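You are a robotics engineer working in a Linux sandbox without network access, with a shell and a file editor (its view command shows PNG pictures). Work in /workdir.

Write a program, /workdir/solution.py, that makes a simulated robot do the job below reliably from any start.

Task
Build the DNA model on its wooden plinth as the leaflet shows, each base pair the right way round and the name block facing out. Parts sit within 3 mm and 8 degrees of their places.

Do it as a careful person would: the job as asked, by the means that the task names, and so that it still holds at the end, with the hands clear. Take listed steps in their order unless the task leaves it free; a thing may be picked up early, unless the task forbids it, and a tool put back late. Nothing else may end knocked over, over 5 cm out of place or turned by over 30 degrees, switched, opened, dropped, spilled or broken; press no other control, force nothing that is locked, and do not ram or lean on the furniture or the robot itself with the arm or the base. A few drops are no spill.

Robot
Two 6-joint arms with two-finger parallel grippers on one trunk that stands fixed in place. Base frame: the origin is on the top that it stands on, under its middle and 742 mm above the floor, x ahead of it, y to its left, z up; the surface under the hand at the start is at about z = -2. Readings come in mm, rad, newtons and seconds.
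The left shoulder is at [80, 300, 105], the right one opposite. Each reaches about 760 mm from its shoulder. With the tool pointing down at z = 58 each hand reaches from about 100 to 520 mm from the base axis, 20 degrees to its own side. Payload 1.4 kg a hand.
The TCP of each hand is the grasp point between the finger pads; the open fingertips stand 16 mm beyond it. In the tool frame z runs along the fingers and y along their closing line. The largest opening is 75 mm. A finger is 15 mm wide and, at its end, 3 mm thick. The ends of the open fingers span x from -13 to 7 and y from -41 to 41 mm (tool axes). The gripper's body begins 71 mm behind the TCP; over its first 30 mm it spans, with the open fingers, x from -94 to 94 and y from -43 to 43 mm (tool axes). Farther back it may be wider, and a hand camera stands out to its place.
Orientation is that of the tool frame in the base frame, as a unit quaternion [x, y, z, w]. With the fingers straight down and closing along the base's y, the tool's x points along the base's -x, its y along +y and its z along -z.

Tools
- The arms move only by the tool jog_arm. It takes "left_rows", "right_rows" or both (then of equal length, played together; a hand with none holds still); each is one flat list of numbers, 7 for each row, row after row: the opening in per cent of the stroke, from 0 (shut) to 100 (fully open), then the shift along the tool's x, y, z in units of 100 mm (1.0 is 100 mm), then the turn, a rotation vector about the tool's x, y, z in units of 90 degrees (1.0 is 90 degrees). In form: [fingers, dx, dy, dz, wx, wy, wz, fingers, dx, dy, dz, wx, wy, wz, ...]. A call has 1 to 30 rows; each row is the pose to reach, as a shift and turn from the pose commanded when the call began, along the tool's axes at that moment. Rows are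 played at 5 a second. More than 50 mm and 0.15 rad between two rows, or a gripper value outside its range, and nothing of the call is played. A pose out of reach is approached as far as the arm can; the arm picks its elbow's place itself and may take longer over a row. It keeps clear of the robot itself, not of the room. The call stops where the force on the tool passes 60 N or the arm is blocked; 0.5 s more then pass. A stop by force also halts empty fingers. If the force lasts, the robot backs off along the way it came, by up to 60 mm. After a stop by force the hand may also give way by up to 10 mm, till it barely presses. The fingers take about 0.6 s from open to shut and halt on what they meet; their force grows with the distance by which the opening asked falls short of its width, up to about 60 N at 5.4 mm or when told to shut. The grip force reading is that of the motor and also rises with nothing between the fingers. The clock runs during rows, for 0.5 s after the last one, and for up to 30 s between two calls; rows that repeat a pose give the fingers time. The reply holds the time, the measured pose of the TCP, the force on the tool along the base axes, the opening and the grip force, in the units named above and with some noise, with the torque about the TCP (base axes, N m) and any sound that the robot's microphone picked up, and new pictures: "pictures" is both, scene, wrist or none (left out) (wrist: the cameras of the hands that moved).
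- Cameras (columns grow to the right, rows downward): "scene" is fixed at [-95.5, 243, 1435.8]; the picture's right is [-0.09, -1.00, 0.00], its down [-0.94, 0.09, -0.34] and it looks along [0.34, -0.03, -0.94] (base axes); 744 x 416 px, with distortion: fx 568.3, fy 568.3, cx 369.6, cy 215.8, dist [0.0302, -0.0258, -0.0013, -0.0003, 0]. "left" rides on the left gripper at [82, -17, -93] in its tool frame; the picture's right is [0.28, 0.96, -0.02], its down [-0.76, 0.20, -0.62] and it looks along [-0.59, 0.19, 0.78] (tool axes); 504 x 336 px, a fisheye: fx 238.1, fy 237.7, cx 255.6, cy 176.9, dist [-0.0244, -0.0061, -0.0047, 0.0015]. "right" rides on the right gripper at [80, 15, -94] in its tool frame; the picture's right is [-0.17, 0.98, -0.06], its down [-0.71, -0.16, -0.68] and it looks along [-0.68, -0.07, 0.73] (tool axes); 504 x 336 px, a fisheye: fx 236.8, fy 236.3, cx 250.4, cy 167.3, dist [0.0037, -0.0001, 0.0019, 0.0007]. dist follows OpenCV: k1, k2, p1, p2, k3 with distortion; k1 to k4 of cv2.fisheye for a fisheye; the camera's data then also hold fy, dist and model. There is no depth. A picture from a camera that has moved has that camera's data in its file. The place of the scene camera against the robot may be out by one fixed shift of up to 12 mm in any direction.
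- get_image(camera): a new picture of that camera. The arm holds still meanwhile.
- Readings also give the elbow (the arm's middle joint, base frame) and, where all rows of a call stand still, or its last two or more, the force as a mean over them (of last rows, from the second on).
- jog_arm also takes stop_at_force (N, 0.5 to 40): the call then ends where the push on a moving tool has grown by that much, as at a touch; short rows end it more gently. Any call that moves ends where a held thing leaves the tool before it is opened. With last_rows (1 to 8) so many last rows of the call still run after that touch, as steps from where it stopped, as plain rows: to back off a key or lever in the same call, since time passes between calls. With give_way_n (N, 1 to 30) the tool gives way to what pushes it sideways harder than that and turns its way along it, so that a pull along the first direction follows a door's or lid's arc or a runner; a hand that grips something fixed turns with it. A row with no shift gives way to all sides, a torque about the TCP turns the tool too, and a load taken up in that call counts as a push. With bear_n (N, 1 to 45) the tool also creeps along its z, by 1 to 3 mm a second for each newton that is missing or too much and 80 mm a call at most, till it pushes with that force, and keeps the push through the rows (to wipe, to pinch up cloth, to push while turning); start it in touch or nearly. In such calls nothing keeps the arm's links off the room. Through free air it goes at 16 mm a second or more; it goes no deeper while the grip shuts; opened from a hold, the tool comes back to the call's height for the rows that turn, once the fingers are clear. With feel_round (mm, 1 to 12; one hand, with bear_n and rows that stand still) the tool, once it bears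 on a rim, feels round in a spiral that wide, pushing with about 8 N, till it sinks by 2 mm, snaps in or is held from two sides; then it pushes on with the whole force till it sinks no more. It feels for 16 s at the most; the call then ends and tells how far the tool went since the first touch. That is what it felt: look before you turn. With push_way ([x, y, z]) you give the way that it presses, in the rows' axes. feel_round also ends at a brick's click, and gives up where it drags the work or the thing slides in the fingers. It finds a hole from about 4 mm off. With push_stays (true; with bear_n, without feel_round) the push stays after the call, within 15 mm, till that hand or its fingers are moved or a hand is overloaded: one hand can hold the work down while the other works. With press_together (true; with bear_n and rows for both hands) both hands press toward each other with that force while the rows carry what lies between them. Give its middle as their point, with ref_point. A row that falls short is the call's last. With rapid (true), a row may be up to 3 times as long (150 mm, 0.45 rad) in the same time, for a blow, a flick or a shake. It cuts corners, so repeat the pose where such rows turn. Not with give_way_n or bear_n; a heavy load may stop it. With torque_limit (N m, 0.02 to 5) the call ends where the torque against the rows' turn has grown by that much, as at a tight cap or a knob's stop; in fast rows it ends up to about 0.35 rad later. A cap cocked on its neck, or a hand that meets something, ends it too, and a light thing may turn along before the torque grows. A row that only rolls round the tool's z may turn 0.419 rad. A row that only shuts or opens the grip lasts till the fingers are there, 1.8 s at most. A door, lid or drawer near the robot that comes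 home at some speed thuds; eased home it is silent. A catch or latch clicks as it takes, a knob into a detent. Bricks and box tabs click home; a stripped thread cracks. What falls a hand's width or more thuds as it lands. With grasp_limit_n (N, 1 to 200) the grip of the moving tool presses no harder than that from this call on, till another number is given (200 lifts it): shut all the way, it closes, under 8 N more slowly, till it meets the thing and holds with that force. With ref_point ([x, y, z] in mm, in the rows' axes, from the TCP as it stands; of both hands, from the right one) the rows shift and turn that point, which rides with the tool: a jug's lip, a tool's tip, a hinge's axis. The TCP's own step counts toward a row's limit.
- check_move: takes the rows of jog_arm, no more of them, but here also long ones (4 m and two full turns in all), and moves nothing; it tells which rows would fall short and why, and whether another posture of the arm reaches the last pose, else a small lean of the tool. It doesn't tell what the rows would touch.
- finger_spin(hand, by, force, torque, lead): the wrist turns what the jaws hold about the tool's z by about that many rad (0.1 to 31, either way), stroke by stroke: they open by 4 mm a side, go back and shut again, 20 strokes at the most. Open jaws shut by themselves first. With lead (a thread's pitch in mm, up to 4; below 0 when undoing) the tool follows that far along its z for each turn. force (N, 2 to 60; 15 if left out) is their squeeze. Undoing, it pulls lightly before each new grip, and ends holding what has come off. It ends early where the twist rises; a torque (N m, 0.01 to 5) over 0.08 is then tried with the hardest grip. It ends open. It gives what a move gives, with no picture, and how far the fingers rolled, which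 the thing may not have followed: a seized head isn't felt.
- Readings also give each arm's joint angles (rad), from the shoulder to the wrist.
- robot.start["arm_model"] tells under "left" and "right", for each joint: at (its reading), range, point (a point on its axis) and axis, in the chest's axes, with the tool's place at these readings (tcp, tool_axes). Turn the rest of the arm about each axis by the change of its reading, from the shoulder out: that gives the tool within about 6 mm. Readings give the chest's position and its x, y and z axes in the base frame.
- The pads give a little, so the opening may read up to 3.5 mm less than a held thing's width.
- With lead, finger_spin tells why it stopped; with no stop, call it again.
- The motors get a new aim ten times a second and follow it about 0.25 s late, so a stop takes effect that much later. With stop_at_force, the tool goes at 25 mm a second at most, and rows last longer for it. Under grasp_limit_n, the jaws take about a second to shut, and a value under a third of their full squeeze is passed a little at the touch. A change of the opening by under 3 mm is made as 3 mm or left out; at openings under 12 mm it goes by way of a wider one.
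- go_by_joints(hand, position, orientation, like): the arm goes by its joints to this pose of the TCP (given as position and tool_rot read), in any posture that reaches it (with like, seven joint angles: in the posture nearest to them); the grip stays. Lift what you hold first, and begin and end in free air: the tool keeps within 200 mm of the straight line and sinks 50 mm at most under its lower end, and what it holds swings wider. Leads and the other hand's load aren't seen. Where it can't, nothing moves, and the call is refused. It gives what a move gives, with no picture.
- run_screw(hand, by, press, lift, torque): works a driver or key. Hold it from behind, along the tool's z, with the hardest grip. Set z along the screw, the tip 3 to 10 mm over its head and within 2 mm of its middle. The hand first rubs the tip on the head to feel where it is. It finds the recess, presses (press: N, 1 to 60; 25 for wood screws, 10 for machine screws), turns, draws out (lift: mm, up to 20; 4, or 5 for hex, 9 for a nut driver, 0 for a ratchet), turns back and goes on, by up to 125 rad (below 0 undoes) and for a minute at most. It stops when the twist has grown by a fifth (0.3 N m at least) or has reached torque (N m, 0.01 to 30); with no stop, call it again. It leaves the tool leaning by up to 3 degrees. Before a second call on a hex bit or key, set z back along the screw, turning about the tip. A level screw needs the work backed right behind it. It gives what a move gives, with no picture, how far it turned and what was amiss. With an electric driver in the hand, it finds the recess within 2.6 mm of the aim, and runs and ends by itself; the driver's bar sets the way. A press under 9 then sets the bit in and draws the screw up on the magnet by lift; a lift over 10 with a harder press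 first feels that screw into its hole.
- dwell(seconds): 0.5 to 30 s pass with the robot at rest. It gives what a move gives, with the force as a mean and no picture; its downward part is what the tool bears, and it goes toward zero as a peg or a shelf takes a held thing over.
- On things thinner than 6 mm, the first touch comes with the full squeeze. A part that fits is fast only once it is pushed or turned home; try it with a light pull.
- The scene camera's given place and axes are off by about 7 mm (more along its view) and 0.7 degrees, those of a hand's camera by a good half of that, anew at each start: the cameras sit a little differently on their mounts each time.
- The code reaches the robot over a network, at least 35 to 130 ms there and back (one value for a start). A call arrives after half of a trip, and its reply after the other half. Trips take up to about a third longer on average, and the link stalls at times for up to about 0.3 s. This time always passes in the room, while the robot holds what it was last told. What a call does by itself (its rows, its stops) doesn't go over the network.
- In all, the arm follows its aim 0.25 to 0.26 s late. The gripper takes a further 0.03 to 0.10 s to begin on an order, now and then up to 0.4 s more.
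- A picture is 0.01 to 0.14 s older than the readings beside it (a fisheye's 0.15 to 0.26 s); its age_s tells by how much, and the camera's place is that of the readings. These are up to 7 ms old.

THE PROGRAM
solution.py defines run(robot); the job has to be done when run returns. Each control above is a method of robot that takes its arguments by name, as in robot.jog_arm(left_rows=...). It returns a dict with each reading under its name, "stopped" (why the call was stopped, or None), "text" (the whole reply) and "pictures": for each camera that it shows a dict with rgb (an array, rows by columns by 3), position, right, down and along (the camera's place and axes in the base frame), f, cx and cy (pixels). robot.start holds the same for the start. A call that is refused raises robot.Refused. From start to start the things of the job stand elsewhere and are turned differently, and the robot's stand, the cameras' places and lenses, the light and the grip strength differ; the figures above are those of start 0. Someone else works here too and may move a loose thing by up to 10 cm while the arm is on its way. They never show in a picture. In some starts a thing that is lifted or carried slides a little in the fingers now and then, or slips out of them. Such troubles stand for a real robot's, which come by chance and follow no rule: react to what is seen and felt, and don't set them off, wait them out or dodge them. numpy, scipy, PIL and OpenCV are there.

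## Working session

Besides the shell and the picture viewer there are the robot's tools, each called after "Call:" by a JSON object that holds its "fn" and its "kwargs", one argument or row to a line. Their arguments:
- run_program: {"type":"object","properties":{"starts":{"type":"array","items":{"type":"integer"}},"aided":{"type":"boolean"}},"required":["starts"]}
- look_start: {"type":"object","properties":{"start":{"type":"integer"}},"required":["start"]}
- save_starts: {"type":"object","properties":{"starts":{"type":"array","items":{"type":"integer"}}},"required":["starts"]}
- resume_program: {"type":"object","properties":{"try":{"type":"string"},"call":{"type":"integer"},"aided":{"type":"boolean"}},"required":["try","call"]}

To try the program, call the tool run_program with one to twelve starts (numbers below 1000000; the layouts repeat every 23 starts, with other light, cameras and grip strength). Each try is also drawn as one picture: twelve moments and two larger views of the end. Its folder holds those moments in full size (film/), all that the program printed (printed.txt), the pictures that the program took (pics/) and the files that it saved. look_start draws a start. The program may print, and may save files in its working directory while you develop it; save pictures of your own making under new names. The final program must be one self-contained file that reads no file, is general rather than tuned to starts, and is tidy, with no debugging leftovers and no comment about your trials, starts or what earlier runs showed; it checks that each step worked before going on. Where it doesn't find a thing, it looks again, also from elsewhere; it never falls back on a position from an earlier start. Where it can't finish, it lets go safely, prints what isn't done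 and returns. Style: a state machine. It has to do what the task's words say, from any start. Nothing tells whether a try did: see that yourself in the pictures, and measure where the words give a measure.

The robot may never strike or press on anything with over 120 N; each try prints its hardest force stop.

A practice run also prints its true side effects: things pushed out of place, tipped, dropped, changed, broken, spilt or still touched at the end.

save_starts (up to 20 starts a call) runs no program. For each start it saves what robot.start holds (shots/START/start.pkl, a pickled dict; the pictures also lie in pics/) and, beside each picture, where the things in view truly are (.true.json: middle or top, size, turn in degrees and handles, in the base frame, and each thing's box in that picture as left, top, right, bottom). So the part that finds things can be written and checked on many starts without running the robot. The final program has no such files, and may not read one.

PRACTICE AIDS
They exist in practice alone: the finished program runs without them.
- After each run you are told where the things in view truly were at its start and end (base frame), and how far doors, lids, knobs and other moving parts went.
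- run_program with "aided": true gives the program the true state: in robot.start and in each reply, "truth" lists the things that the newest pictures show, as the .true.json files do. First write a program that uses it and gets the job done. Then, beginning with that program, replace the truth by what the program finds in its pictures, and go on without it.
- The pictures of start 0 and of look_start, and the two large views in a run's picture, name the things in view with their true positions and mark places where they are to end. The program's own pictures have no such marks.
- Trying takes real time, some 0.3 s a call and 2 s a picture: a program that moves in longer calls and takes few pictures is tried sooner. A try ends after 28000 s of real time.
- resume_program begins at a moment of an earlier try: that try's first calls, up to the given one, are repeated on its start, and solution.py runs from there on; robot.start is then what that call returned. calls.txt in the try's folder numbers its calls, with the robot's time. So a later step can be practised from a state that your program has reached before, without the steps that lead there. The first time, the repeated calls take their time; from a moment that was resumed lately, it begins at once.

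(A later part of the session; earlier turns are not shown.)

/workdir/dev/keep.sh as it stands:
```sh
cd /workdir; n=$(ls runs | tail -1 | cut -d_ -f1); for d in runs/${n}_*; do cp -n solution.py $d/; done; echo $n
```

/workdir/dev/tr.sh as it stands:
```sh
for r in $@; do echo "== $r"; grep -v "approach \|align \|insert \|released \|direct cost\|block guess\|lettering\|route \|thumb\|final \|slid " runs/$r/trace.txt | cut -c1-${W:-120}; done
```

```bash
cd /workdir && sh dev/keep.sh; sh dev/tr.sh 024_start70 024_start73
```

```text
024
== 024_start70
  [11] relay cost 3.78 direct 31.54 ideal 0.57 
[11] t=31 MOVE right name block [ 363. -168.   -1.] -> [ 120. -100.] w 17.1 lean 0
[24] t=57 MOVE left name block [120. -99.  -1.] -> name block w 17.1 lean 0
  [37] ADD plinth [283. 183.  -1.] 0.07 
Setback: the name block and its place do not show as they should
  [38] refuge [380. 420.] 0.00 0.00 
[44] t=99 MOVE left name block [380. 420.  -1.] -> name block w 17.2 lean 0
  HARNESS DROP 51 name block 22 36 [238. 240.  87.]
Setback: the arm was stopped: harness drop
  [51] LOSE name block [231. 243.  59.] 16 
  [53] SEARCH ['name block'] 
  [55] SEARCH ['name block'] 
  [57] SEARCH ['name block'] 
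  [59] SEARCH ['name block'] 
  [61] SEARCH ['name block'] 
  [63] SEARCH ['name block'] 
  [67] SEARCH ['name block'] 
  [69] ADD name block [237. 263.  -1.] 0.00 
  [73] LOSE name block [237. 263.  -1.] 0 
Setback: the name block is not where it was
  [73] SEARCH ['name block'] 
  [75] SEARCH ['name block'] 
  [77] SEARCH ['name block'] 
  [79] SEARCH ['name block'] 
  [81] SEARCH ['name block'] 
  [83] SEARCH ['name block'] 
  [85] SEARCH ['name block'] 
  [89] SEARCH ['name block'] 
  [93] SEARCH ['name block'] 
  [95] SEARCH ['name block'] 
  [99] SEARCH ['name block'] 
  [101] SEARCH ['name block'] 
  [103] SEARCH ['name block'] 
  [107] SEARCH ['name block'] 
The name block was not found.
Not done: name block is not in; rung 1 is not in; base pair 1 is not in; rung 2 is not in; base pair 2 is not in; rung 3
== 024_start73
[9] t=26 MOVE right name block [ 467. -460.   -8.] -> name block w 15.2 lean -5
[24] t=53 MOVE right rung [247.  38.  -8.] -> rung 1 w 9.5 lean 0
  HARNESS DROP 31 rung 7 12 [324. -91.  86.]
Setback: the arm was stopped: harness drop
  [31] LOSE rung [ 328. -111.   61.] 14 
  [33] ADD rung [282. -40.  -8.] 0.03 
[33] t=71 MOVE right rung [ 486. -118.   -8.] -> rung 1 w 15.2 lean -15
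[46] t=96 MOVE right A-T pair [ 459. -210.   -8.] -> base pair 1 w 20.5 lean -15
  [49] LOSE A-T pair [ 306. -338.   -8.] 11 
  [49] ADD A-T pair [ 313. -359.   -8.] 0.05 
[61] t=128 MOVE right rung [283. -40.  -8.] -> rung 2 w 15.2 lean 0
  [68] ADD A-T pair [ 306. -338.   -8.] 0.03 
[74] t=155 MOVE right A-T pair [ 226. -251.   -8.] -> base pair 2 w 20.5 lean 0
[89] t=184 MOVE right rung [139.  90.  -8.] -> rung 3 w 9.5 lean 0
  HARNESS DROP 96 rung 12 16 [ 320. -120.  125.]
Setback: the arm was stopped: harness drop
  [96] LOSE rung [ 327. -130.   98.] 28 
  [98] SEARCH ['rung'] 
  [100] ADD rung [263.  -1.  -8.] 0.02 
[100] t=211 MOVE right rung [ 214. -479.   -8.] -> rung 3 w 9.5 lean 5
Setback: the rung and its place do not show as they should
  [113] refuge [140. 100.] 0.00 0.00 
  [122] inspect [215, 25, 81, 37, -73, -89] 
  [122] LOSE A-T pair [ 336. -137.   63.] 16 
  [122] LOSE rung [ 336. -137.   54.] 27 
  [122] SEARCH ['rung'] 
  [124] SEARCH ['rung'] 
[126] t=282 MOVE right rung [263.  -1.  -8.] -> rung 2 w 15.2 lean 0
  [138] SEARCH ['rung'] 
  [140] ADD A-T pair [ 267. -152.   -8.] 0.01 
  [140] SEARCH ['rung'] 
  [142] SEARCH ['rung'] 
[144] t=333 MOVE right A-T pair [ 433. -334.   -8.] -> base pair 2 w 20.5 lean -5
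  [157] SEARCH ['rung'] 
  [159] SEARCH ['rung'] 
  [161] LOSE A-T pair [ 317. -363.   -8.] 1 
  [161] SEARCH ['rung'] 
[163] t=384 MOVE left rung [551. 101.  -8.] -> rung 3 w 9.5 lean -30
  HARNESS DROP 172 rung 12 16 [ 333. -116.  135.]
Setback: the arm was stopped: harness drop
  [172] LOSE rung [ 339. -127.   96.] 52 
  [174] ADD rung [419.  11.  -8.] 0.08 
  [174] SEARCH ['rung'] 
  [176] SEARCH ['rung'] 
  [180] SEARCH ['rung'] 
[182] t=429 MOVE right rung [140.  99.  -8.] -> rung 3 w 15.2 lean -25
  [195] SEARCH ['rung'] 
  [197] SEARCH ['rung'] 
  [199] SEARCH ['rung'] 
[201] t=479 MOVE right G-C pair [ 394. -294.   -8.] -> base pair 3 w 20.5 lean -5
  HARNESS DROP 208 G-C pair 18 27 [ 360. -189.  131.]
Setback: the arm was stopped: harness drop
  [208] LOSE G-C pair [ 355. -182.  113.] 51 
  [210] SEARCH ['rung', 'G-C pair'] 
  [212] ADD G-C pair [ 398. -335.   -8.] 0.01 
  [212] face down 0.017786806 [  -1.58 -149.32  244.02] 
  [212] SEARCH ['rung'] 
  [214] SEARCH ['rung'] 
  [218] rescue cost 16.28 
[218] t=523 MOVE right G-C pair [ 398. -335.    0.] -> RESCUE tilt 179 w 20.5 lean -26
  [223] refuge [220.  40.] 82.23 39.52 
  [227] LOSE G-C pair [221.  40.  30.] 7 
  TEXT 228 right hand out of reach, approached as far as the arm can: row 3 (row 3: the arm would meet the robot's body;
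Setback: the arm was stopped: a row fell short
  [230] SEARCH ['rung', 'G-C pair'] 
  [235] ADD G-C pair [195.  35.  -8.] 0.01 
  [235] SEARCH ['rung'] 
  [237] SEARCH ['rung'] 
  [239] LOSE A-T pair [ 267. -152.   -8.] 1 
[239] t=573 MOVE right G-C pair [ 318. -460.   -8.] -> base pair 3 w 20.5 lean -30
  HARNESS DROP 249 G-C pair 9 16 [ 299. -235.  133.]
  TEXT 249 heard: thud
Setback: the arm was stopped: harness drop
  [249] LOSE G-C pair [ 310. -210.  119.] 40 
  [251] ADD G-C pair [ 315. -231.   -8.] 0.01 
  [251] face down 0.020592423 [131.71 -42.21 216.06] 
  [251] SEARCH ['rung', 'A-T pair'] 
  [253] ADD A-T pair [ 280. -118.   -8.] 0.00 
  [253] SEARCH ['rung'] 
  [255] SEARCH ['rung'] 
  [259] rescue cost 15.52 
[259] t=621 MOVE right G-C pair [ 315. -231.    0.] -> RESCUE tilt 179 w 20.5 lean -27
  [264] refuge [ 220. -500.] 82.22 40.22 
  [268] LOSE G-C pair [ 221. -500.   32.] 9 
  [269] ADD G-C pair [ 185. -503.   -7.] 0.01 
  [269] SEARCH ['rung'] 
  [271] SEARCH ['rung'] 
  [273] SEARCH ['rung'] 
[275] t=658 MOVE right G-C pair [ 272. -294.   -8.] -> base pair 3 w 20.5 lean 30
  [282] ADD rung [ 274. -146.    7.] 0.95 
  [300] rescue cost 3.28 
[300] t=724 MOVE left rung [ 276. -145.   12.] -> RESCUE tilt 0 w 9.5 lean -12
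  [304] LOSE rung [ 276. -145.   12.] 6 
Setback: the rung is not where it was
  [306] SEARCH ['rung'] 
  [310] SEARCH ['rung'] 
  [312] SEARCH ['rung'] 
[314] t=772 MOVE right rung [419.  11.  -8.] -> rung 4 w 9.5 lean -20
  [326] SEARCH ['rung'] 
  [328] SEARCH ['rung'] 
  [332] SEARCH ['rung'] 
[336] t=826 MOVE right G-C pair [195.  36.  -8.] -> base pair 4 w 20.5 lean 5
  HARNESS DROP 343 G-C pair 12 16 [ 352. -124.  151.]
Setback: the arm was stopped: harness drop
  [343] LOSE G-C pair [ 342. -132.  131.] 16 
  [345] ADD G-C pair [437. -42.  -8.] 0.03 
  [345] SEARCH ['rung'] 
  [347] SEARCH ['rung'] 
  [351] SEARCH ['rung'] 
[353] t=875 MOVE right G-C pair [437. -42.  -8.] -> base pair 4 w 20.5 lean -30
  [370] SEARCH ['rung'] 
  [372] SEARCH ['rung'] 
  [374] SEARCH ['rung'] 
[378] t=926 MOVE right rung [326. 207.  -8.] -> rung 5 w 9.5 lean -35
  [394] SEARCH ['rung'] 
  [396] SEARCH ['rung'] 
  [400] SEARCH ['rung'] 
[404] t=988 MOVE right G-C pair [ 187. -503.   -8.] -> base pair 5 w 20.5 lean -5
  [417] SEARCH ['rung'] 
  [421] SEARCH ['rung'] 
  [425] SEARCH ['rung'] 
[429] t=1042 MOVE left rung [521. 191.  -8.] -> rung 6 w 9.5 lean -35
  [442] SEARCH ['rung'] 
  [444] SEARCH ['rung'] 
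  [448] SEARCH ['rung'] 
  [452] relay cost 2.67 direct inf ideal 1.07 
[452] t=1092 MOVE right A-T pair [ 306. -337.   -8.] -> [200.  40.] w 20.5 lean 0
[465] t=1118 MOVE right A-T pair [199.  39.  -8.] -> base pair 6 w 20.5 lean -5
  [478] SEARCH ['rung'] 
  [482] SEARCH ['rung'] 
  [484] SEARCH ['rung'] 
[488] t=1170 MOVE left rung [258. 312.  -8.] -> rung 7 w 9.5 lean -30
  HARNESS DROP 497 rung 28 30 [ 330. -137.  203.]
Setback: the arm was stopped: harness drop
  [500] ADD rung [ 458. -195.   22.] 142.89 
  [506] LOSE rung [ 335. -136.  143.] 43 
Setback: the rung is not where it was
  [508] SEARCH ['rung'] 
  [512] SEARCH ['rung'] 
  [516] SEARCH ['rung'] 
  [522] rescue cost 9.94 
[522] t=1250 MOVE left rung [ 462. -199.   15.] -> RESCUE tilt 144 w 7.4 lean 59
  [529] refuge [340.  60.] 50.49 43.48 
  [534] LOSE rung [339.  62.  39.] 9 
  [535] ADD rung [335.  50.  -8.] 0.16 
  [535] SEARCH ['rung'] 
  [537] SEARCH ['rung'] 
  [539] SEARCH ['rung'] 
[541] t=1307 MOVE right rung [335.  50.  -8.] -> rung 7 w 9.5 lean -15
  [555] SEARCH ['rung'] 
  [559] SEARCH ['rung'] 
  [563] SEARCH ['rung'] 
[567] t=1369 MOVE right A-T pair [ 320. -400.   -8.] -> base pair 7 w 20.5 lean -20
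  [584] SEARCH ['rung'] 
  [588] SEARCH ['rung'] 
  [592] SEARCH ['rung'] 
[596] t=1434 MOVE left rung [457. 335.  -8.] -> rung 8 w 9.5 lean -35
  [608] SEARCH ['rung'] 
  [610] SEARCH ['rung'] 
  [614] SEARCH ['rung'] 
  [618] rescue cost 2065.48 
Setback: no hand can bring base pair 8 to its place
  [618] SEARCH ['rung'] 
  [620] rescue cost 2058.91 
Setback: no hand can bring base pair 8 to its place
  [620] SEARCH ['rung'] 
  [622] rescue cost 2073.87 
Setback: no hand can bring base pair 8 to its place
  [622] SEARCH ['rung'] 
  [624] rescue cost 2058.41 
Setback: no hand can bring base pair 8 to its place
  [624] SEARCH ['rung'] 
  [626] rescue cost 2097.52 
Setback: no hand can bring base pair 8 to its place
  [626] SEARCH ['rung'] 
  [630] rescue cost 2066.78 
Setback: no hand can bring base pair 8 to its place
  [630] SEARCH ['rung'] 
  [632] rescue cost 2101.36 
Setback: no hand can bring base pair 8 to its place
  [632] SEARCH ['rung'] 
  [636] rescue cost 2057.33 
Setback: no hand can bring base pair 8 to its place
  [636] SEARCH ['rung'] 
  [638] rescue cost 2065.20 
Setback: no hand can bring base pair 8 to its place
  [638] SEARCH ['rung'] 
  [642] rescue cost 2107.30 
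Setback: no hand can bring base pair 8 to its place
  [642] SEARCH ['rung'] 
  [646] rescue cost 2074.71 
Setback: no hand can bring base pair 8 to its place
  [646] SEARCH ['rung'] 
Not done: base pair 8 is not in; rung 9 is not in; base pair 9 is not in; cap is not in.
```

```bash
cd /workdir && cat src/c_kit.py src/h_world.py src/i_look.py
```

```text
# ---------------------------------------------------------------------------
# The kit at its nominal size, and the gripper
# ---------------------------------------------------------------------------

# The leaflet's strand from the plinth up, and where its first base points on the plinth.
STRAND = "ATGGCTAAC"
FIRST_TURN, TWIST, RISE = -20 * DEG, 36 * DEG, 18.7
HUB_HEIGHT, PAIR_HEIGHT, PEG_TOP = 9.7, 8.1, 25.8
PLINTH_TOP, PLINTH_HUB, FRAME_Y = 20.8, 46.1, -53.0


def rung_shape():
    solids = [(lathe((15, 0), (15, HUB_HEIGHT)), GREY), (peg(8, 5, HUB_HEIGHT, PEG_TOP, 1.9), GREY)]
    balls = []
    sugar, phosphate = (55, 0, 9.5), (52.6, 16.05, 18.45)
    backbone = [(54.15, -9.95, 3.9), sugar, phosphate, (50.1, 22.8, 22.2)]
    for T in (turn(), turn(z=np.pi)):
        solids.append((apply(T, box(12, 55, -3.9, 3.9, 2.0, 7.7)), GREY))
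        solids += [(apply(T, rod(a, b, 3.5)), PURPLE) for a, b in zip(backbone, backbone[1:])]
        balls += [(apply(T, sugar), 8.1, PURPLE), (apply(T, phosphate), 5.65, ORANGE)]
    return Shape(solids, balls)


def pair_shape(long_colour, short_colour):
    def end(x):
        outline = ((abs(x), 10.8), (37, 10.8), (43.75, 5.8))
        return np.vstack([box(a, a, -b, b, 0, PAIR_HEIGHT) for a, b in outline]) * (np.sign(x), 1, 1)

    walls = ((-8.3, 8.3, 5.4, 10.8), (-8.3, 8.3, -10.8, -5.4), (-12, -8.3, -10.8, 10.8))
    return Shape([(end(8.3), long_colour), (end(-12), short_colour)]
                 + [(box(*wall, 0, PAIR_HEIGHT), long_colour) for wall in walls])


def plinth_shape():
    slab = np.vstack([peg(69.6, 69.6, 4.5, PLINTH_TOP, 1.5), rectangle(-65, 65, -65, 65, 0)])
    disc = lathe((29.8, PLINTH_TOP), (29.8, 23.3), (28.05, 28.9), sides=32)
    frame = ((-39.8, 39.8, 8.55, 12.4), (-39.8, 39.8, -12.4, -8.55), (35.9, 39.8, -8.55, 8.55),
             (-39.8, -35.9, -8.55, 8.55))
    return Shape([(slab, WOOD), (disc, STEEL), (lathe((15.05, 28.9), (15.05, PLINTH_HUB)), GREY),
                  (apply(turn(z=FIRST_TURN - TWIST), peg(8, 5.1, PLINTH_HUB, 52.7, 1.6)), GREY)]
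                 + [(box(*wall, PLINTH_TOP, 26.3) + (0, FRAME_Y, 0), STEEL) for wall in frame])


def finger_shape(side):
    """A finger in the tool's axes with its pad at y = 0, and the gripper's body behind it."""
    sections = [rectangle(-5.4, 6.3, 0, 2.7, 16), rectangle(-28.9, 5.7, 0.8, 7.6, -10.7),
                rectangle(-62.3, 7.1, 3.4, 23, -47.5)]
    solids = [(sections[0] + sections[1], FINGER), (sections[1] + sections[2], FINGER),
              (box(-64, 8, -1, 27, -75, -46), UNKNOWN), (box(-94, 8, -45, 28, -100, -59), UNKNOWN)]
    return Shape([(np.multiply(corners, (1, side, 1)), material) for corners, material in solids])


class Kind:
    """A sort of part.

    symmetry, fit_symmetry: the turn about its z after which it looks, and sits, the same.
    patches: (material, middle, least and most area) of the colour patches that betray it.
    grips: for each turn of the jaws about its z, in degrees, its width between them.
    tip_height: how far the fingertips stay above its foot.
    handles: boxes whose faces the jaws can pinch, however the part lies.
    """

    def __init__(self, name, shape, symmetries, patches, grips=None, tip_height=0.0, handles=()):
        self.name, self.shape, self.patches = name, shape, patches
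        self.symmetry, self.fit_symmetry = np.multiply(symmetries, DEG)
        self.grips, self.tip_height, self.handles = grips, tip_height, handles


def pair_kind(name, long_colour, short_colour):
    patches = [(long_colour, (17, 0, 6), 250, 2500), (short_colour, (-27, 0, 6), 150, 1500)]
    return Kind(name, pair_shape(long_colour, short_colour), (360, 360), patches, {0: 21.6, 180: 21.6}, 1.7,
                [box(-37, 37, -10.8, 10.8, 0, PAIR_HEIGHT)])


RUNG = Kind("rung", rung_shape(), (180, 180), [(PURPLE, (55, 0, 10), 70, 700)],
            {0: 10, 90: 16, 180: 10, 270: 16}, HUB_HEIGHT + 2.5,
            [box(-8, 8, -5, 5, HUB_HEIGHT, 24), box(-46, 46, -3.9, 3.9, 2.0, 7.7)])
PAIR_AT, PAIR_GC = pair_kind("A-T pair", GREEN, RED), pair_kind("G-C pair", YELLOW, BLUE)
PLINTH = Kind("plinth", plinth_shape(), (360, 360), [(WOOD, (0, 0, 14), 4000, 30000)])
BLOCK = Kind("name block", Shape([(box(-35, 35, -8, 8, 0, 18.9), WHITE)]), (180, 360), [],
             {0: 16, 180: 16}, 9.0, [box(-35, 35, -8, 8, 0, 18.9)])
CAP = Kind("cap", Shape([(lathe((14.6, 0), (14.6, 15.8), (11.9, 20.5), (6, 23.6)), BLACK)]), (0.1, 180),
           [(BLACK, (0, 0, 11), 350, 1300)], dict.fromkeys(range(0, 360, 30), 29.2), 4.0,
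           [box(-14.6, 14.6, -3, 3, 0, 15.8), box(-3, 3, -14.6, 14.6, 0, 15.8)])
PAIRS = (PAIR_AT, PAIR_GC)
KINDS = (PLINTH, RUNG, PAIR_AT, PAIR_GC, CAP, BLOCK)
FINGERS = {side: finger_shape(side) for side in (1, -1)}


class Step:
    """One part to add, and its place on the plinth.

    snug: how far above its place the part binds, so that it has to be pressed from there on.
    entry: from how far above that its seat guides it.
    under: the step that adds its seat.
    """

    def __init__(self, name, kind, place, entry, under=None, snug=0.0):
        self.name, self.kind, self.place = name, kind, place
        self.entry, self.under, self.snug, self.part = entry, under, snug, None


def leaflet_steps(strand):
    steps, rung = [Step("name block", BLOCK, shift(0, FRAME_Y, PLINTH_TOP), 5.5)], None
    place = shift(z=PLINTH_HUB) @ turn(z=FIRST_TURN)
    for layer, base in enumerate(strand, 1):
        rung = Step("rung %d" % layer, RUNG, place, PEG_TOP - RISE, rung)
        way_round = turn(z=0 if base in "AG" else np.pi)
        steps += [rung, Step("base pair %d" % layer, PAIR_AT if base in "AT" else PAIR_GC,
                             place @ shift(z=HUB_HEIGHT) @ way_round, PEG_TOP - HUB_HEIGHT, rung)]
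        place = place @ shift(z=RISE) @ turn(z=TWIST)
    return steps + [Step("cap", CAP, rung.place @ shift(z=RISE), 2.3, rung, snug=4.7)]


# ---------------------------------------------------------------------------
# What is believed about the parts and about the arms' errors
# ---------------------------------------------------------------------------


def spread(mm, degrees):
    """Standard deviations of a twist."""
    return np.r_[np.broadcast_to(mm, 3), np.broadcast_to(degrees, 3) * DEG]


LYING_ANYWHERE = spread((30, 30, 0.1), (0.1, 0.1, 20))


def is_flat(T):
    """Whether a pose over the table is that of a part standing on it."""
    return tilt_of(T) < 6 * DEG and T[2, 3] < 4


class Belief:
    """One Kalman filter over all that is estimated; each member owns a slice of its state."""

    def __init__(self):
        self.covariance, self.members = np.zeros((0, 0)), []

    def add(self, member, deviations):
        count = len(self.covariance)
        member.slot = np.arange(count, count + len(deviations))
        self.covariance = np.pad(self.covariance, (0, len(deviations)))
        self.members.append(member)
        self.loosen(member, deviations)

    def remove(self, member):
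        self.members.remove(member)
        self.covariance = np.delete(np.delete(self.covariance, member.slot, 0), member.slot, 1)
        for other in self.members:
            other.slot = other.slot - len(member.slot) * (other.slot > member.slot[0])

    def loosen(self, member, deviations):
        self.covariance[member.slot, member.slot] += np.square(deviations)

    def widen(self, member, covariance):
        self.covariance[np.ix_(member.slot, member.slot)] += covariance

    def forget(self, member, deviations):
        self.covariance[member.slot] = self.covariance[:, member.slot] = 0.0
        self.loosen(member, deviations)

    def absorb(self, predict, measured, information, pull=0.0):
        """Takes in a measured pose; predict gives the expected one and its Jacobian."""
        done = np.zeros(len(self.covariance))
        for _ in range(3):
            expected, jacobian = predict()
            cross = self.covariance @ jacobian.T
            gain = cross @ np.linalg.inv(np.eye(6) + information @ jacobian @ cross)
            surprise = to_twist(inverse(expected) @ measured) + jacobian @ done
            step = gain @ (pull + information @ surprise) - done
            for member in self.members:
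                member.correct(step[member.slot])
            done += step
        self.covariance -= gain @ information @ cross.T
        self.covariance = (self.covariance + self.covariance.T) / 2


class Numbers:
    """Plain estimated numbers."""

    def __init__(self, belief, values, deviations):
        self.values = np.array(values, float)
        belief.add(self, deviations)

    def correct(self, step):
        self.values += step


class Frame:
    """An estimated pose relative to a parent frame."""

    def __init__(self, belief, parent, local, deviations):
        self.belief, self.parent, self.local = belief, parent, local
        self.slide = np.eye(4)
        belief.add(self, deviations)

    def correct(self, step):
        self.local = self.local @ from_twist(step)

    def pose(self):
        return (self.parent.pose() if self.parent else np.eye(4)) @ self.slide @ self.local

    def jacobian(self):
        """How the frame's twist, about the base's origin and axes, depends on the state."""
        jacobian = self.parent.jacobian() if self.parent else np.zeros((6, len(self.belief.covariance)))
        jacobian[:, self.slot] = adjoint(self.pose())
        return jacobian

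    def located(self):
        """The pose, and how a twist about the frame's own axes depends on the state."""
        return self.pose(), adjoint(inverse(self.pose())) @ self.jacobian()

    def put(self, parent, local, deviations):
        self.parent, self.local = parent, local
        self.belief.forget(self, deviations)


class Linkage(Numbers):
    """An arm's true end: its joints read with offsets, have backlash and sag under load."""

    def __init__(self, belief, kin):
        self.kin = kin
        self.foot = Frame(belief, None, shift(*kin.base), spread((12, 6, 5), (0.4, 1, 0.4)))
        offsets, sag = (0.4, 0.6, 0.6, 3, 2, 2), (0, 0.4, 0.3, 0.6, 0, 0)
        backlash = (0.15, 0.05, 0.05, 0.05, 0.05, 0.05)
        super().__init__(belief, np.zeros(18), np.array(offsets + backlash + sag) * DEG)
        self.read, self.heading = np.zeros(6), np.zeros(6)

    def _levers(self, read):
        points = self.kin.chain(read)[1][..., :2]
        reach = np.linalg.norm(points[..., 4:5, :] - points, axis=-1)
        return reach * (0, 1 / 400, 1 / 250, 1 / 74, 0, 0)

    def errors(self, read, heading=0.0):
        """What has to be added to the joints' readings."""
        offsets, backlash, sag = self.values.reshape(3, 6)
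        return offsets + backlash * heading + sag * self._levers(read)

    def mounting(self):
        return self.foot.pose() @ shift(*-self.kin.base)

    def pose(self):
        return self.mounting() @ self.kin.tool(self.read + self.errors(self.read, self.heading))

    def jacobian(self):
        by_joint = self.kin.jacobian(self.read + self.errors(self.read, self.heading), np.zeros(3))
        jacobian = self.foot.jacobian()
        by_joint = adjoint(self.mounting()) @ by_joint
        jacobian[:, self.slot] = np.hstack([by_joint, by_joint * self.heading,
                                            by_joint * self._levers(self.read)])
        return jacobian


class Hand:
    """Where an arm's jaws, fingers and camera truly are."""

    WOBBLE = spread(0.45, 0.13)

    def __init__(self, belief, arm, start_picture):
        self.belief, self.arm = belief, arm
        self.linkage = Linkage(belief, arm.kin)
        self.flange = Frame(belief, self.linkage, np.eye(4), spread(1.5, 0.7))
        self.jaws = Frame(belief, self.flange, np.eye(4), self.WOBBLE)
        mount = inverse(arm.tool) @ start_picture.read_pose
        self.camera = Frame(belief, self.jaws, mount, spread(4, 0.35))
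        self.fingers = [Frame(belief, self.jaws, np.eye(4), spread(0.25, 0.25)) for _ in FINGERS]
        for finger, side in zip(self.fingers, FINGERS):
            finger.shape, finger.sightings = FINGERS[side], 0
        # Whatever the joints' errors, the TCP is read to some millimetres in front of the arm.
        ahead = shift(*arm.kin.base) @ shift(340) @ DOWN
        self.linkage.read = arm.kin.solve(ahead)[0]
        belief.absorb(self.flange.located, ahead, np.diag(spread(3, 90) ** -2))
        self.rest = self.overview(np.sign(arm.kin.base[1]) * 50, 170, 160, 4)
        self.bound_for, self.troubles, self.white = arm.tool, [], np.full(3, 170.0)
        self.follow()

    def overview(self, bearing, radius, height, lean):
        """A posture that holds the hand high over the table; the angles are in degrees."""
        kin = self.arm.kin
        T = shift(*kin.base[:2]) @ turn(z=bearing * DEG) @ shift(radius, 0, height) @ turn(y=-lean * DEG)
        return kin.solve(T @ DOWN)[0].clip(kin.low + 0.04, kin.high - 0.04)

    def follow(self):
        """Takes over the arm's latest readings. An error beyond the usual wobble lasts over short moves."""
        error = to_twist(self.jaws.local) * np.exp(-np.sum((self.arm.read - self.linkage.read) ** 2))
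        error *= (np.abs(error) > 4 * self.WOBBLE).any()
        self.jaws.put(self.flange, from_twist(error), self.WOBBLE + 0.3 * np.abs(error))
        self.linkage.read, self.linkage.heading = self.arm.read, self.arm.lag / Arm.STICKING
        for finger, side in zip(self.fingers, FINGERS):
            finger.slide = shift(y=side * self.arm.gap / 2)

    def posture_for(self, T):
        """The readings at which the jaws have these poses, and the slack to the arm's limits."""
        kin = self.arm.kin
        true, short = kin.solve(inverse(self.linkage.mounting()) @ T @ inverse(self.flange.local))
        read = true - self.linkage.errors(true - self.linkage.errors(true))
        return read, np.minimum(kin.slack(read), read[..., 2] - 0.15 - short / 100)

    def reach(self, places, grips):
        """Postures for gripping things at these places, and how far they must lean to be in reach."""
        places, grips = (T[..., None, :, :] for T in np.broadcast_arrays(places, grips))
        leans = np.r_[-10:-4:2, -4:6:0.5, 6:26:2] * DEG
        swing = about(2, self.arm.kin.solve(places @ grips)[0][..., 0])
        R = swing @ about(1, -leans) @ swing.swapaxes(-1, -2) @ places[..., :3, :3]
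        postures, slack = self.posture_for(poses(R, places[..., :3, 3]) @ grips)
        best = (np.minimum(slack, 0.04) - 0.2 * np.abs(leans)).argmax(-1)[..., None]
        in_reach = np.take_along_axis(slack, best, -1)[..., 0] >= 0.03
        return (np.take_along_axis(postures, best[..., None], -2)[..., 0, :],
                np.where(in_reach, np.abs(leans[best[..., 0]]), np.inf))

    def bad_luck(self, jaws):
        """For poses of the jaws: about how often things have gone wrong on the way to such a pose."""
        return sum(np.exp(-(((jaws - T) / (0.7, 0.7, 0.7, 40)) ** 2).sum((-2, -1))) for T in self.troubles)
< truncated lines 314-491 >
..."The pose in the camera at which a model of that size covers the body, and its Jacobian."""
        place = body.pose() @ local
        T = inverse(self.hand.camera.pose()) @ place
        jacobian = adjoint(inverse(place)) @ (body.jacobian() - self.hand.camera.jacobian())
        if body not in self.hand.fingers:
            T[:3, 3] *= size / self.world.size
            jacobian[:3] *= size / self.world.size
            jacobian[:3, self.world.scale.slot[0]] = -T[:3, 3] @ T[:3, :3] / self.world.size
        return T, jacobian

    def doubt(self, body, local=np.eye(4)):
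        T, jacobian = self.expect(body, self.size_of(body), local)
        return T, jacobian @ self.belief.covariance @ jacobian.T

    def blur(self, T, covariance):
        """By how many pixels a body's expected place in the picture may be off."""
        sight = unit(T[:3, 3] @ T[:3, :3])
        across = np.trace(covariance[:3, :3]) - sight @ covariance[:3, :3] @ sight
        mm = np.sqrt(across / 2 + 600 * np.trace(covariance[3:, 3:]))
        return mm * self.picture.focal[0] / np.linalg.norm(T[:3, 3])

    def take(self, body, fit):
        self.belief.absorb(lambda: self.expect(body, fit.size), fit.pose, fit.information, fit.pull)
        self.fits[body] = fit
        body.sightings += 1

    def track(self, body):
        T, covariance = self.doubt(body)
        bodies, scene = self.scene()
        setting = self.picture, scene, bodies.index(body), self.hand.camera.pose()[2, :3]
        fit = Fit(*setting, covariance, hunt=self.blur(T, covariance) > 2.0)
        least = 0.45 if body.shape is BLOCK.shape or body is self.world.load_of(self.hand) else 0.58
        if body is self.world.handled:
            leeway = self.world.leeway(body, 3, 5)
            slid = Fit(*setting, covariance + leeway, hunt=True)
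            if slid.quality > max(fit.quality + 0.08, least):
                DEBUG("slid", body.kind.name, fit.quality, slid.quality, to_twist(inverse(T) @ slid.pose))
                self.belief.widen(body, leeway)
                fit, covariance = slid, covariance + leeway
        drift = to_twist(inverse(T) @ fit.pose)
        if fit.quality >= least and drift @ np.linalg.solve(covariance, drift) < 40:
            self.take(body, fit)
        else:
            self.misfits[body] = fit

    def track_parts(self, most_blur):
        eye = self.hand.camera.pose()[:3, 3]
        for part in sorted(self.world.parts, key=lambda p: np.linalg.norm(p.pose()[:3, 3] - eye)):
            T, covariance = self.doubt(part)
            if (part not in self.fits and part.parent is not self.world.other(self.hand).jaws
                    and np.linalg.norm(T[:3, 3]) < self.FARTHEST
                    and self.picture.inside(self.picture.pixels(T[:3, 3]), -20)
                    and (part is self.world.handled or self.blur(T, covariance) < most_blur)):
                self.track(part)

    def evidence(self, part):
        """How much of the picture speaks for the part being where it is believed, less what speaks against."""
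        fit = self.fits.get(part) or self.misfits.get(part)
        return (fit.quality - 0.45) * fit.count if fit else 0.0

    def is_bewildered(self):
        """Whether so little fits that it is the hand which is not where it is believed to be."""
        fitting, unfitting = (sum(fit.count for body, fit in fits.items() if body.parent is not self.hand.jaws)
                              for fits in (self.fits, self.misfits))
        return unfitting > 100 + 2 * fitting

    def backdrop(self, kind=None):
        """The scene's entries that can be relied on while looking for a part of this kind."""
        def is_sure(body):
            if kind is PLINTH and body.parent is self.world.plinth:
                body = body.parent
            return body in self.fits or body.parent is not self.world.table

        return [entry for body, entry in zip(*self.scene()) if is_sure(body)]

    def shown(self, part, points):
        """The pixels of points of a part, and whether the part should show there."""
        bodies, scene = self.scene()
        seen = apply(scene[bodies.index(part)][1], points * self.world.size)
        pixels = self.picture.pixels(seen)
        return pixels, self.picture.inside(pixels) & (trace(scene, unit(seen))[1] == bodies.index(part))

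    def is_gone(self, part):
        """Whether bare table shows where a loose part should be."""
        if part in self.fits or part.parent is not self.world.table or part.kind is PLINTH:
            return False
        if part.kind is BLOCK:
            return self.misfits[part].count > 110 and self.misfits[part].quality < 0.3
        pixels, shown = self.shown(part, part.shape.spots)
        column, row = pixels[shown].round().astype(int).T
        return shown.mean() > 0.5 and self.masks[TABLE][row, column].mean() > 0.65

    def find_top(self, pair):
        """Tells a pair's top, where that shows plainly, by the white letter on its shorter base."""
        eye = apply(inverse(pair.pose()), self.hand.camera.pose()[:3, 3])
        patch = np.mgrid[-33:-20, -6:7, 0:1].reshape(3, -1).T + UP * PAIR_HEIGHT * (eye[2] > 0)
        pixels, shown = self.shown(pair, patch)
        contrast = self.picture.sample(pixels[None])[0, :, 0 if pair.kind is PAIR_GC else 2].std()
        lettered, blank = contrast > 0.12, contrast < 0.06 and np.linalg.norm(eye) < 340
        if shown.all() and abs(unit(eye)[2]) > 0.45 and (lettered or blank):
            pair.top_known = True
            if lettered != (eye[2] > 0):
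                DEBUG("face down", contrast, eye)
                over = shift(z=PAIR_HEIGHT * self.world.size) @ turn(x=np.pi)
                pair.put(pair.parent, pair.local @ over, spread(2, 2))

    def discount_known_colours(self):
        """Makes a colour count for little wherever a known body would show it."""
        painted = PAINT[self.picture.materials(self.backdrop(), 3)].astype(np.float32)
        for material, mask in colour_masks(cv2.resize(painted, tuple(self.picture.size))).items():
            if material != TABLE:
                known = cv2.dilate(mask.astype(np.uint8), np.ones((5, 5), np.uint8))
                self.masks[material] = self.masks[material] * (1 - 0.7 * known)

    def agreement(self, shape, places, swell=1.0):
        """For each pose, the share of the shape's spots that the picture shows in their colour."""
        spots = (shape.spots + (swell - 1) * (shape.spots - shape.spots.mean(0))) * self.world.size
        pixels = self.picture.pixels(apply(inverse(self.hand.camera.pose()) @ places, spots))
        column, row = pixels.round().astype(int).clip(0, self.picture.size - 1).transpose(2, 0, 1)
        framed = self.picture.inside(pixels, 0)
        shares = [np.where(framed, self.masks[material][row, column], 0.3)[:, shape.spot_materials == material].mean(1)
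                  for material in np.unique(shape.spot_materials)]
        return np.mean(shares, axis=0)

    def patches(self, kind, level):
        """For each patch of colour that no known body explains: which point of a part it would be, and its ray."""
        for material, anchor, least_area, most_area in kind.patches:
            mask = cv2.morphologyEx(self.masks[material].astype(np.uint8), cv2.MORPH_OPEN,
                                    np.ones((3, 3), np.uint8))
            count, numbers, stats, middles = cv2.connectedComponentsWithStats(mask)
            for number in 1 + np.argsort(-stats[1:, cv2.CC_STAT_AREA]):
                camera, size = self.hand.camera.pose(), self.world.size
                ray = camera[:3, :3] @ self.picture.rays(middles[number])
                far = (level + anchor[2] * size - camera[2, 3]) / ray[2]
                area = stats[number, cv2.CC_STAT_AREA] * (far / self.picture.focal[0]) ** 2
                place = (camera[:3, 3] + far * ray)[:2]
                if not (0 < far < self.FARTHEST and ray[2] < -0.3 and least_area < area < most_area
                        and self.world.is_open([place])[0]
                        and (level < self.world.floor + PLINTH_TOP or np.linalg.norm(place - self.world.peak()[:2]) < 90)):
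                    continue
                pixels = np.argwhere(numbers == number)[:, ::-1]
                behind = trace(self.backdrop(kind), self.picture.rays(pixels[::1 + len(pixels) // 40]))[3]
                if np.mean(behind == material if self.may_be_astray(kind) else behind != TABLE) <= 0.4:
                    yield np.multiply(anchor, size), ray

    def may_be_astray(self, kind):
        return kind in self.world.sought and kind is not PLINTH

    def resting(self, kind, turns, anchor, ray, levels):
        """The poses of a part that is turned so, rests on these levels and has its anchor on the ray."""
        eye, beads = self.hand.camera.pose()[:3, 3], kind.shape.beads(6) * self.world.size
        heights = levels - (turns[:, 2] @ (beads[:, :3] - anchor).T - beads[:, 3]).min(1)
        return poses(turns, eye + np.outer((heights - eye[2]) / ray[2], ray) - turns @ anchor)

    def fit_standing(self, kind, anchor, ray):
        options = self.resting(kind, about(2, np.arange(0, 360, 4) * DEG), anchor, ray, self.world.floor)
        shares = self.agreement(kind.shape, options)
        if shares.max() <= 0.4:
            return None
        guess = options[sum(np.roll(shares, k) for k in range(-2, 3)).argmax()]
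        return self.fit_plinth(guess) if kind is PLINTH else self.fit_new(kind, guess, 3, 0.1 if kind is CAP else 4)

    def fit_tumbled(self, kind, anchor, ray, level):
        """Tries a part in all attitudes: first its colours, for each roll about its length, then its edges."""
        chance, guesses = np.random.default_rng(0), []
        for roll in np.arange(-45, 91 if kind in PAIRS else 271, 45) * DEG:
            tries = chance.normal((0, 0, roll, 0), (9, 0.45, 0.2, 14), (1500, 4))
            for reach in (1.0, 0.6, 0.3, 0.0):
                turns = about(2, tries[:, 0]) @ about(1, tries[:, 1]) @ about(0, tries[:, 2])
                options = self.resting(kind, turns, anchor, ray, level + np.abs(tries[:, 3]))
                options[:, :3, 3] += chance.normal(0, 1.5, (len(tries), 3))
                shares = self.agreement(kind.shape, options) - 0.4 * self.agreement(kind.shape, options, 1.3)
                tries = np.repeat(tries[np.argsort(-shares)[:12]], 25, axis=0)
                tries += reach * chance.normal(0, (0.06, 0.12, 0.15, 5), tries.shape)
            guesses.append((shares.max(), options[shares.argmax()]))
        camera, scene, fits = self.hand.camera.pose(), self.backdrop(kind), []
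        for share, guess in sorted(guesses, key=lambda guess: -guess[0])[:4]:
            T = inverse(camera) @ guess
            for leeway in (1.0, 0.5) if share > 0.35 else ():
                sight = np.r_[unit(T[:3, 3] @ T[:3, :3]), 0, 0, 0]
                loose = leeway ** 2 * (np.diag(spread(2, (12, 5, 5)) ** 2) + np.outer(sight, sight) * 8 ** 2)
                fits.append(Fit(self.picture, scene + [(kind.shape, T, self.world.size)], len(scene),
                                camera[2, :3], loose, hunt=True))
                T = fits[-1].pose
            DEBUG("tumbled", kind.name, share, fits[-1].quality, fits[-1].count, (camera @ T)[:3, 3].round(), tilt_of(camera @ T) / DEG) if fits and VERBOSE else 0
        return max(fits, key=Fit.merit, default=None)

    def fit_new(self, kind, guess, mm, degrees):
        T, covariance = self.doubt(self.world.table, inverse(self.world.table.pose()) @ guess)
        sight = unit(T[:3, 3] @ T[:3, :3])
        loose = np.diag(spread((mm, mm, 0.3), (0.2, 0.2, degrees)) ** 2)
        loose[3:5, 3:5] += covariance[3:5, 3:5]
        loose[:3, :3] += np.outer(sight, sight) * covariance[2, 2] / sight[2] ** 2
        riders = [part for part in self.world.parts if kind is PLINTH and part.parent is self.world.plinth]
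        scene = self.backdrop(kind) + [(part.shape, T @ part.local, self.world.size) for part in riders]
        return Fit(self.picture, scene + [(kind.shape, T, self.world.size)], len(scene),
                   self.hand.camera.pose()[2, :3], loose, hunt=True)

    def fit_plinth(self, guess):
        """Finds the square slab, then its quarter turn; None where the picture does not tell that."""
        for leeway in ((14, 8), (1, 1)):
            fits = [self.fit_new(PLINTH, guess @ turn(z=k * np.pi / 2), *leeway) for k in range(4)]
            slab = self.hand.camera.pose() @ max(fits, key=lambda fit: fit.quality).pose
            guess = shift(*slab[:3, 3]) @ turn(z=yaw_of(slab))
        fits = [fit for fit in fits if fit.merit() > max(map(Fit.merit, fits)) - 20]
        if self.world.plinth:
            believed = self.doubt(self.world.plinth)[0]
            return min(fits, key=lambda fit: abs(yaw_of(inverse(believed) @ fit.pose)))
        return fits[0] if len(fits) == 1 else None

    def discover(self, kind):
        """Finds parts that stand on the table; one that is missed may also lie tumbled, even on the model."""
        floor, top = self.world.floor, self.world.peak()[2] - RISE
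        for level in (floor, top) if self.may_be_astray(kind) and top > floor else (floor,):
            for anchor, ray in self.patches(kind, level):
                fit = self.fit_standing(kind, anchor, ray)
                if fit and (fit.quality < 0.8 or fit.count < (120 if kind is PLINTH else 20)):
                    fit = None
                tumbled = self.may_be_astray(kind) and self.fit_tumbled(kind, anchor, ray, level)
                if tumbled and tumbled.count > 50 and tumbled.quality > (fit.quality + 0.06 if fit else 0.75):
                    self.admit(kind, tumbled, astray=True)
                elif fit:
                    self.admit(kind, fit)

    def admit(self, kind, fit, astray=False):
        """Takes a fit for the known part that it matches, or else for a new one."""
        options = []
        for part in self.world.loose(kind):
            T, jacobian = self.expect(part, fit.size)
            yaw = yaw_of(inverse(T) @ fit.pose)
            turned = fit.turned(wrap(yaw, kind.symmetry) - yaw)
            drift = to_twist(inverse(T) @ turned.pose)
            covariance = jacobian @ self.belief.covariance @ jacobian.T + turned.covariance
            options.append((drift @ np.linalg.solve(covariance, drift), np.linalg.norm(drift[:3]),
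                            part, turned))
        if options and min(options, key=lambda o: o[0])[0] < 40:
            _, _, part, turned = min(options, key=lambda o: o[0])
            if part not in self.fits:
                self.take(part, turned)
            return
        for _, distance, part, _ in options:
            if distance < 25:
                if part in self.fits:
                    return
                if kind is not PLINTH:
                    self.world.lose(part)
        self.take(self.world.add(kind, self.hand.camera.pose() @ fit.pose, astray), fit)
```

```bash
cd /workdir && sed -n 198,320p src/h_world.py; sed -n 1,62p src/i_look.py
```

```text
        """For poses of the jaws: about how often things have gone wrong on the way to such a pose."""
        return sum(np.exp(-(((jaws - T) / (0.7, 0.7, 0.7, 40)) ** 2).sum((-2, -1))) for T in self.troubles)

    def chain(self, read):
        """The jaws' poses and the joints' places and axes at these readings."""
        T, points, axes = self.arm.kin.chain(read + self.linkage.errors(read))
        mounting = self.linkage.mounting()
        return mounting @ T @ self.flange.local, apply(mounting, points), axes


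class Part(Frame):
    """One piece of the kit."""

    def __init__(self, belief, kind, parent, local):
        super().__init__(belief, parent, local, LYING_ANYWHERE)
        self.kind, self.shape = kind, kind.shape
        self.sightings = self.studies = self.relays = 0
        self.built_in, self.turn_known = False, kind.symmetry == kind.fit_symmetry
        self.top_known = kind not in PAIRS


class World:
    """The table, the parts found so far and the hands."""

    def __init__(self, arms, start):
        self.belief = Belief()
        self.scale = Numbers(self.belief, [1.0], [0.05])
        self.table = Frame(self.belief, None, shift(z=-4), spread((0, 0, 5), 0))
        self.hands = [Hand(self.belief, arm, Picture(start["pictures"][arm.side])) for arm in arms]
        self.parts, self.sought, self.leaflet, self.handled = [], set(), None, None
        self.on_table = [(0.0, 0.0)]
        cells = np.mgrid[30:720:30, -840:841:30].reshape(2, -1).T
        self.cells = cells[self.is_open(cells)]
        self.curiosity = np.ones(len(self.cells))

    @property
    def size(self):
        return self.scale.values[0]

    @property
    def floor(self):
        return self.table.local[2, 3]

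    @property
    def plinth(self):
        return next(iter(self.loose(PLINTH)), None)

    def loose(self, kind):
        return [part for part in self.parts if part.kind is kind and not part.built_in]

    def other(self, hand):
        return self.hands[1 - self.hands.index(hand)]

    def load_of(self, hand):
        return next((part for part in self.parts if part.parent is hand.jaws), None)

    def middle_of(self, part):
        return apply(part.pose(), part.shape.spots.mean(0) * self.size)

    def peak(self):
        """The top of the helix as far as it is built."""
        return max((self.top_of(part)[:3, 3] for part in self.parts
                    if part.parent is self.plinth and part.kind is not BLOCK),
                   key=lambda top: top[2], default=-99 * UP)

    def top_of(self, part, above=0.0):
        return shift(*apply(part.pose(), UP * (part.shape.high[2] * self.size + above)))

    def is_astray(self, part):
        """Whether a loose part is tipped, or lies on another thing."""
        return part.parent is self.table and not is_flat(part.local)

    def leeway(self, part, mm, degrees):
        """The covariance of a slide of this size, in the ways that the part is free to go."""
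        shifts, turns = np.ones(3), np.ones(3)
        if part.parent is self.table:
            shifts[2] = turns[:2] = 1.0 if self.is_astray(part) else 0.02
        elif part.parent is not self.plinth:
            shifts[1] = turns[::2] = 0.2
        axes = adjoint(inverse(pose(part.local)))
        return axes * spread(mm * shifts, degrees * turns) ** 2 @ axes.T

    def jolt(self, strength):
        """Allows for the plinth having slid, and the parts on it having shifted in their play."""
        self.belief.loosen(self.plinth, strength * spread((0.4, 0.4, 0), (0, 0, 0.3)))
        for part in self.parts:
            if part.built_in:
                self.belief.loosen(part, strength * spread((1, 1, 0.1), (0.3, 0.3, 1)) * part.local[2, 3] / 300)

    def is_open(self, places):
        """Whether a part could lie at these places (x, y): near an arm, but not in its foot."""
        reach = cdist(places, [hand.arm.kin.base[:2] for hand in self.hands]).min(1)
        return (reach > 85) & (reach < 720) & (np.linalg.norm(places, axis=1) > 80)

    def is_table(self, places):
        """Whether these places (x, y) lie between things that have been seen on the table."""
        edges = ConvexHull(self.on_table).equations
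        return (places @ edges[:, :2].T + edges[:, 2]).max(1) < -10

    def add(self, kind, T, astray=False):
        local = shift(*T[:2, 3]) @ turn(z=yaw_of(T))
        self.on_table += list(apply(local, kind.shape.beads(40)[:, :3])[:, :2])
        if kind is PLINTH and self.plinth:
            self.plinth.put(self.table, local, LYING_ANYWHERE)
            return self.plinth
        self.parts.append(Part(self.belief, kind, self.table, local))
        if astray:
            self.parts[-1].put(self.table, inverse(self.table.pose()) @ T, spread(30, 20))
        return self.parts[-1]

    def lose(self, part):
        """Forgets a part that is not where it was; it is most likely near there."""
        self.curiosity += 10 * np.exp(-((self.cells - part.pose()[:2, 3]) ** 2).sum(1) / 130 ** 2)
        self.sought.add(part.kind)
        self.parts.remove(part)
        self.belief.remove(part)
        if part is self.handled:
            self.handled = None


# ---------------------------------------------------------------------------
# Bringing the belief up to date with a picture
# ---------------------------------------------------------------------------


class Look:
    """Fits what is known to one picture, finds what is new in it and drops what has gone."""

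    FARTHEST = 520.0

    def __init__(self, world, hand, data):
        self.world, self.hand, self.belief = world, hand, world.belief
        self.picture = Picture(data)
        hand.white = self.picture.balance(hand.camera.pose(), hand.white)
        self.masks = colour_masks(self.picture.rgb)
        self.fits, self.misfits = {}, {}
        for finger in hand.fingers:
            if finger.sightings < 8 and hand.arm.gap > 30:
                self.track(finger)
        self.track_parts(3.0)
        if self.is_bewildered():
            self.belief.loosen(hand.jaws, 5 * hand.WOBBLE)
            self.track_parts(12.0)
        self.discover(PLINTH)
        if world.sought:
            self.discount_known_colours()
        for kind in KINDS[1:]:
            self.discover(kind)
        self.track_parts(8.0)
        for part in [part for part in self.misfits if part in world.parts and self.is_gone(part)]:
            world.lose(part)
        for part in world.parts:
            if part in self.fits and part.parent is world.table and not part.top_known:
                self.find_top(part)
        self.read, self.seen_scene = hand.arm.read, self.scene()[1]

    def camera(self):
        """Where the picture was taken from, by all that is known now."""
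        return self.hand.chain(self.read)[0] @ self.hand.camera.local

    def sample(self, places):
        """How well each of a grid of places is seen past the known bodies, and its colour."""
        free = self.picture.materials(self.seen_scene, 4) == TABLE
        free = cv2.erode(free.astype(np.float32), np.ones((3, 3), np.uint8))
        seen = apply(inverse(self.camera()), places).astype(np.float32)
        pixels = self.picture.pixels(seen).astype(np.float32)
        weight = cv2.remap(free, pixels / 4 - 0.5, None, cv2.INTER_NEAREST)
        return weight * np.minimum(1.0, 400 / np.linalg.norm(seen, axis=-1)) ** 2, self.picture.sample(pixels)

    def size_of(self, body):
        return 1.0 if body in self.hand.fingers else self.world.size

    def scene(self):
        """The bodies that may show, and their entries for tracing."""
        back = inverse(self.hand.camera.pose())
        bodies = self.hand.fingers + self.world.parts
        return bodies, [(body.shape, back @ body.pose(), self.size_of(body)) for body in bodies]

    def expect(self, body, size, local=np.eye(4)):
        """The pose in the camera at which a model of that size covers the body, and its Jacobian."""
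        place = body.pose() @ local
        T = inverse(self.hand.camera.pose()) @ place
```

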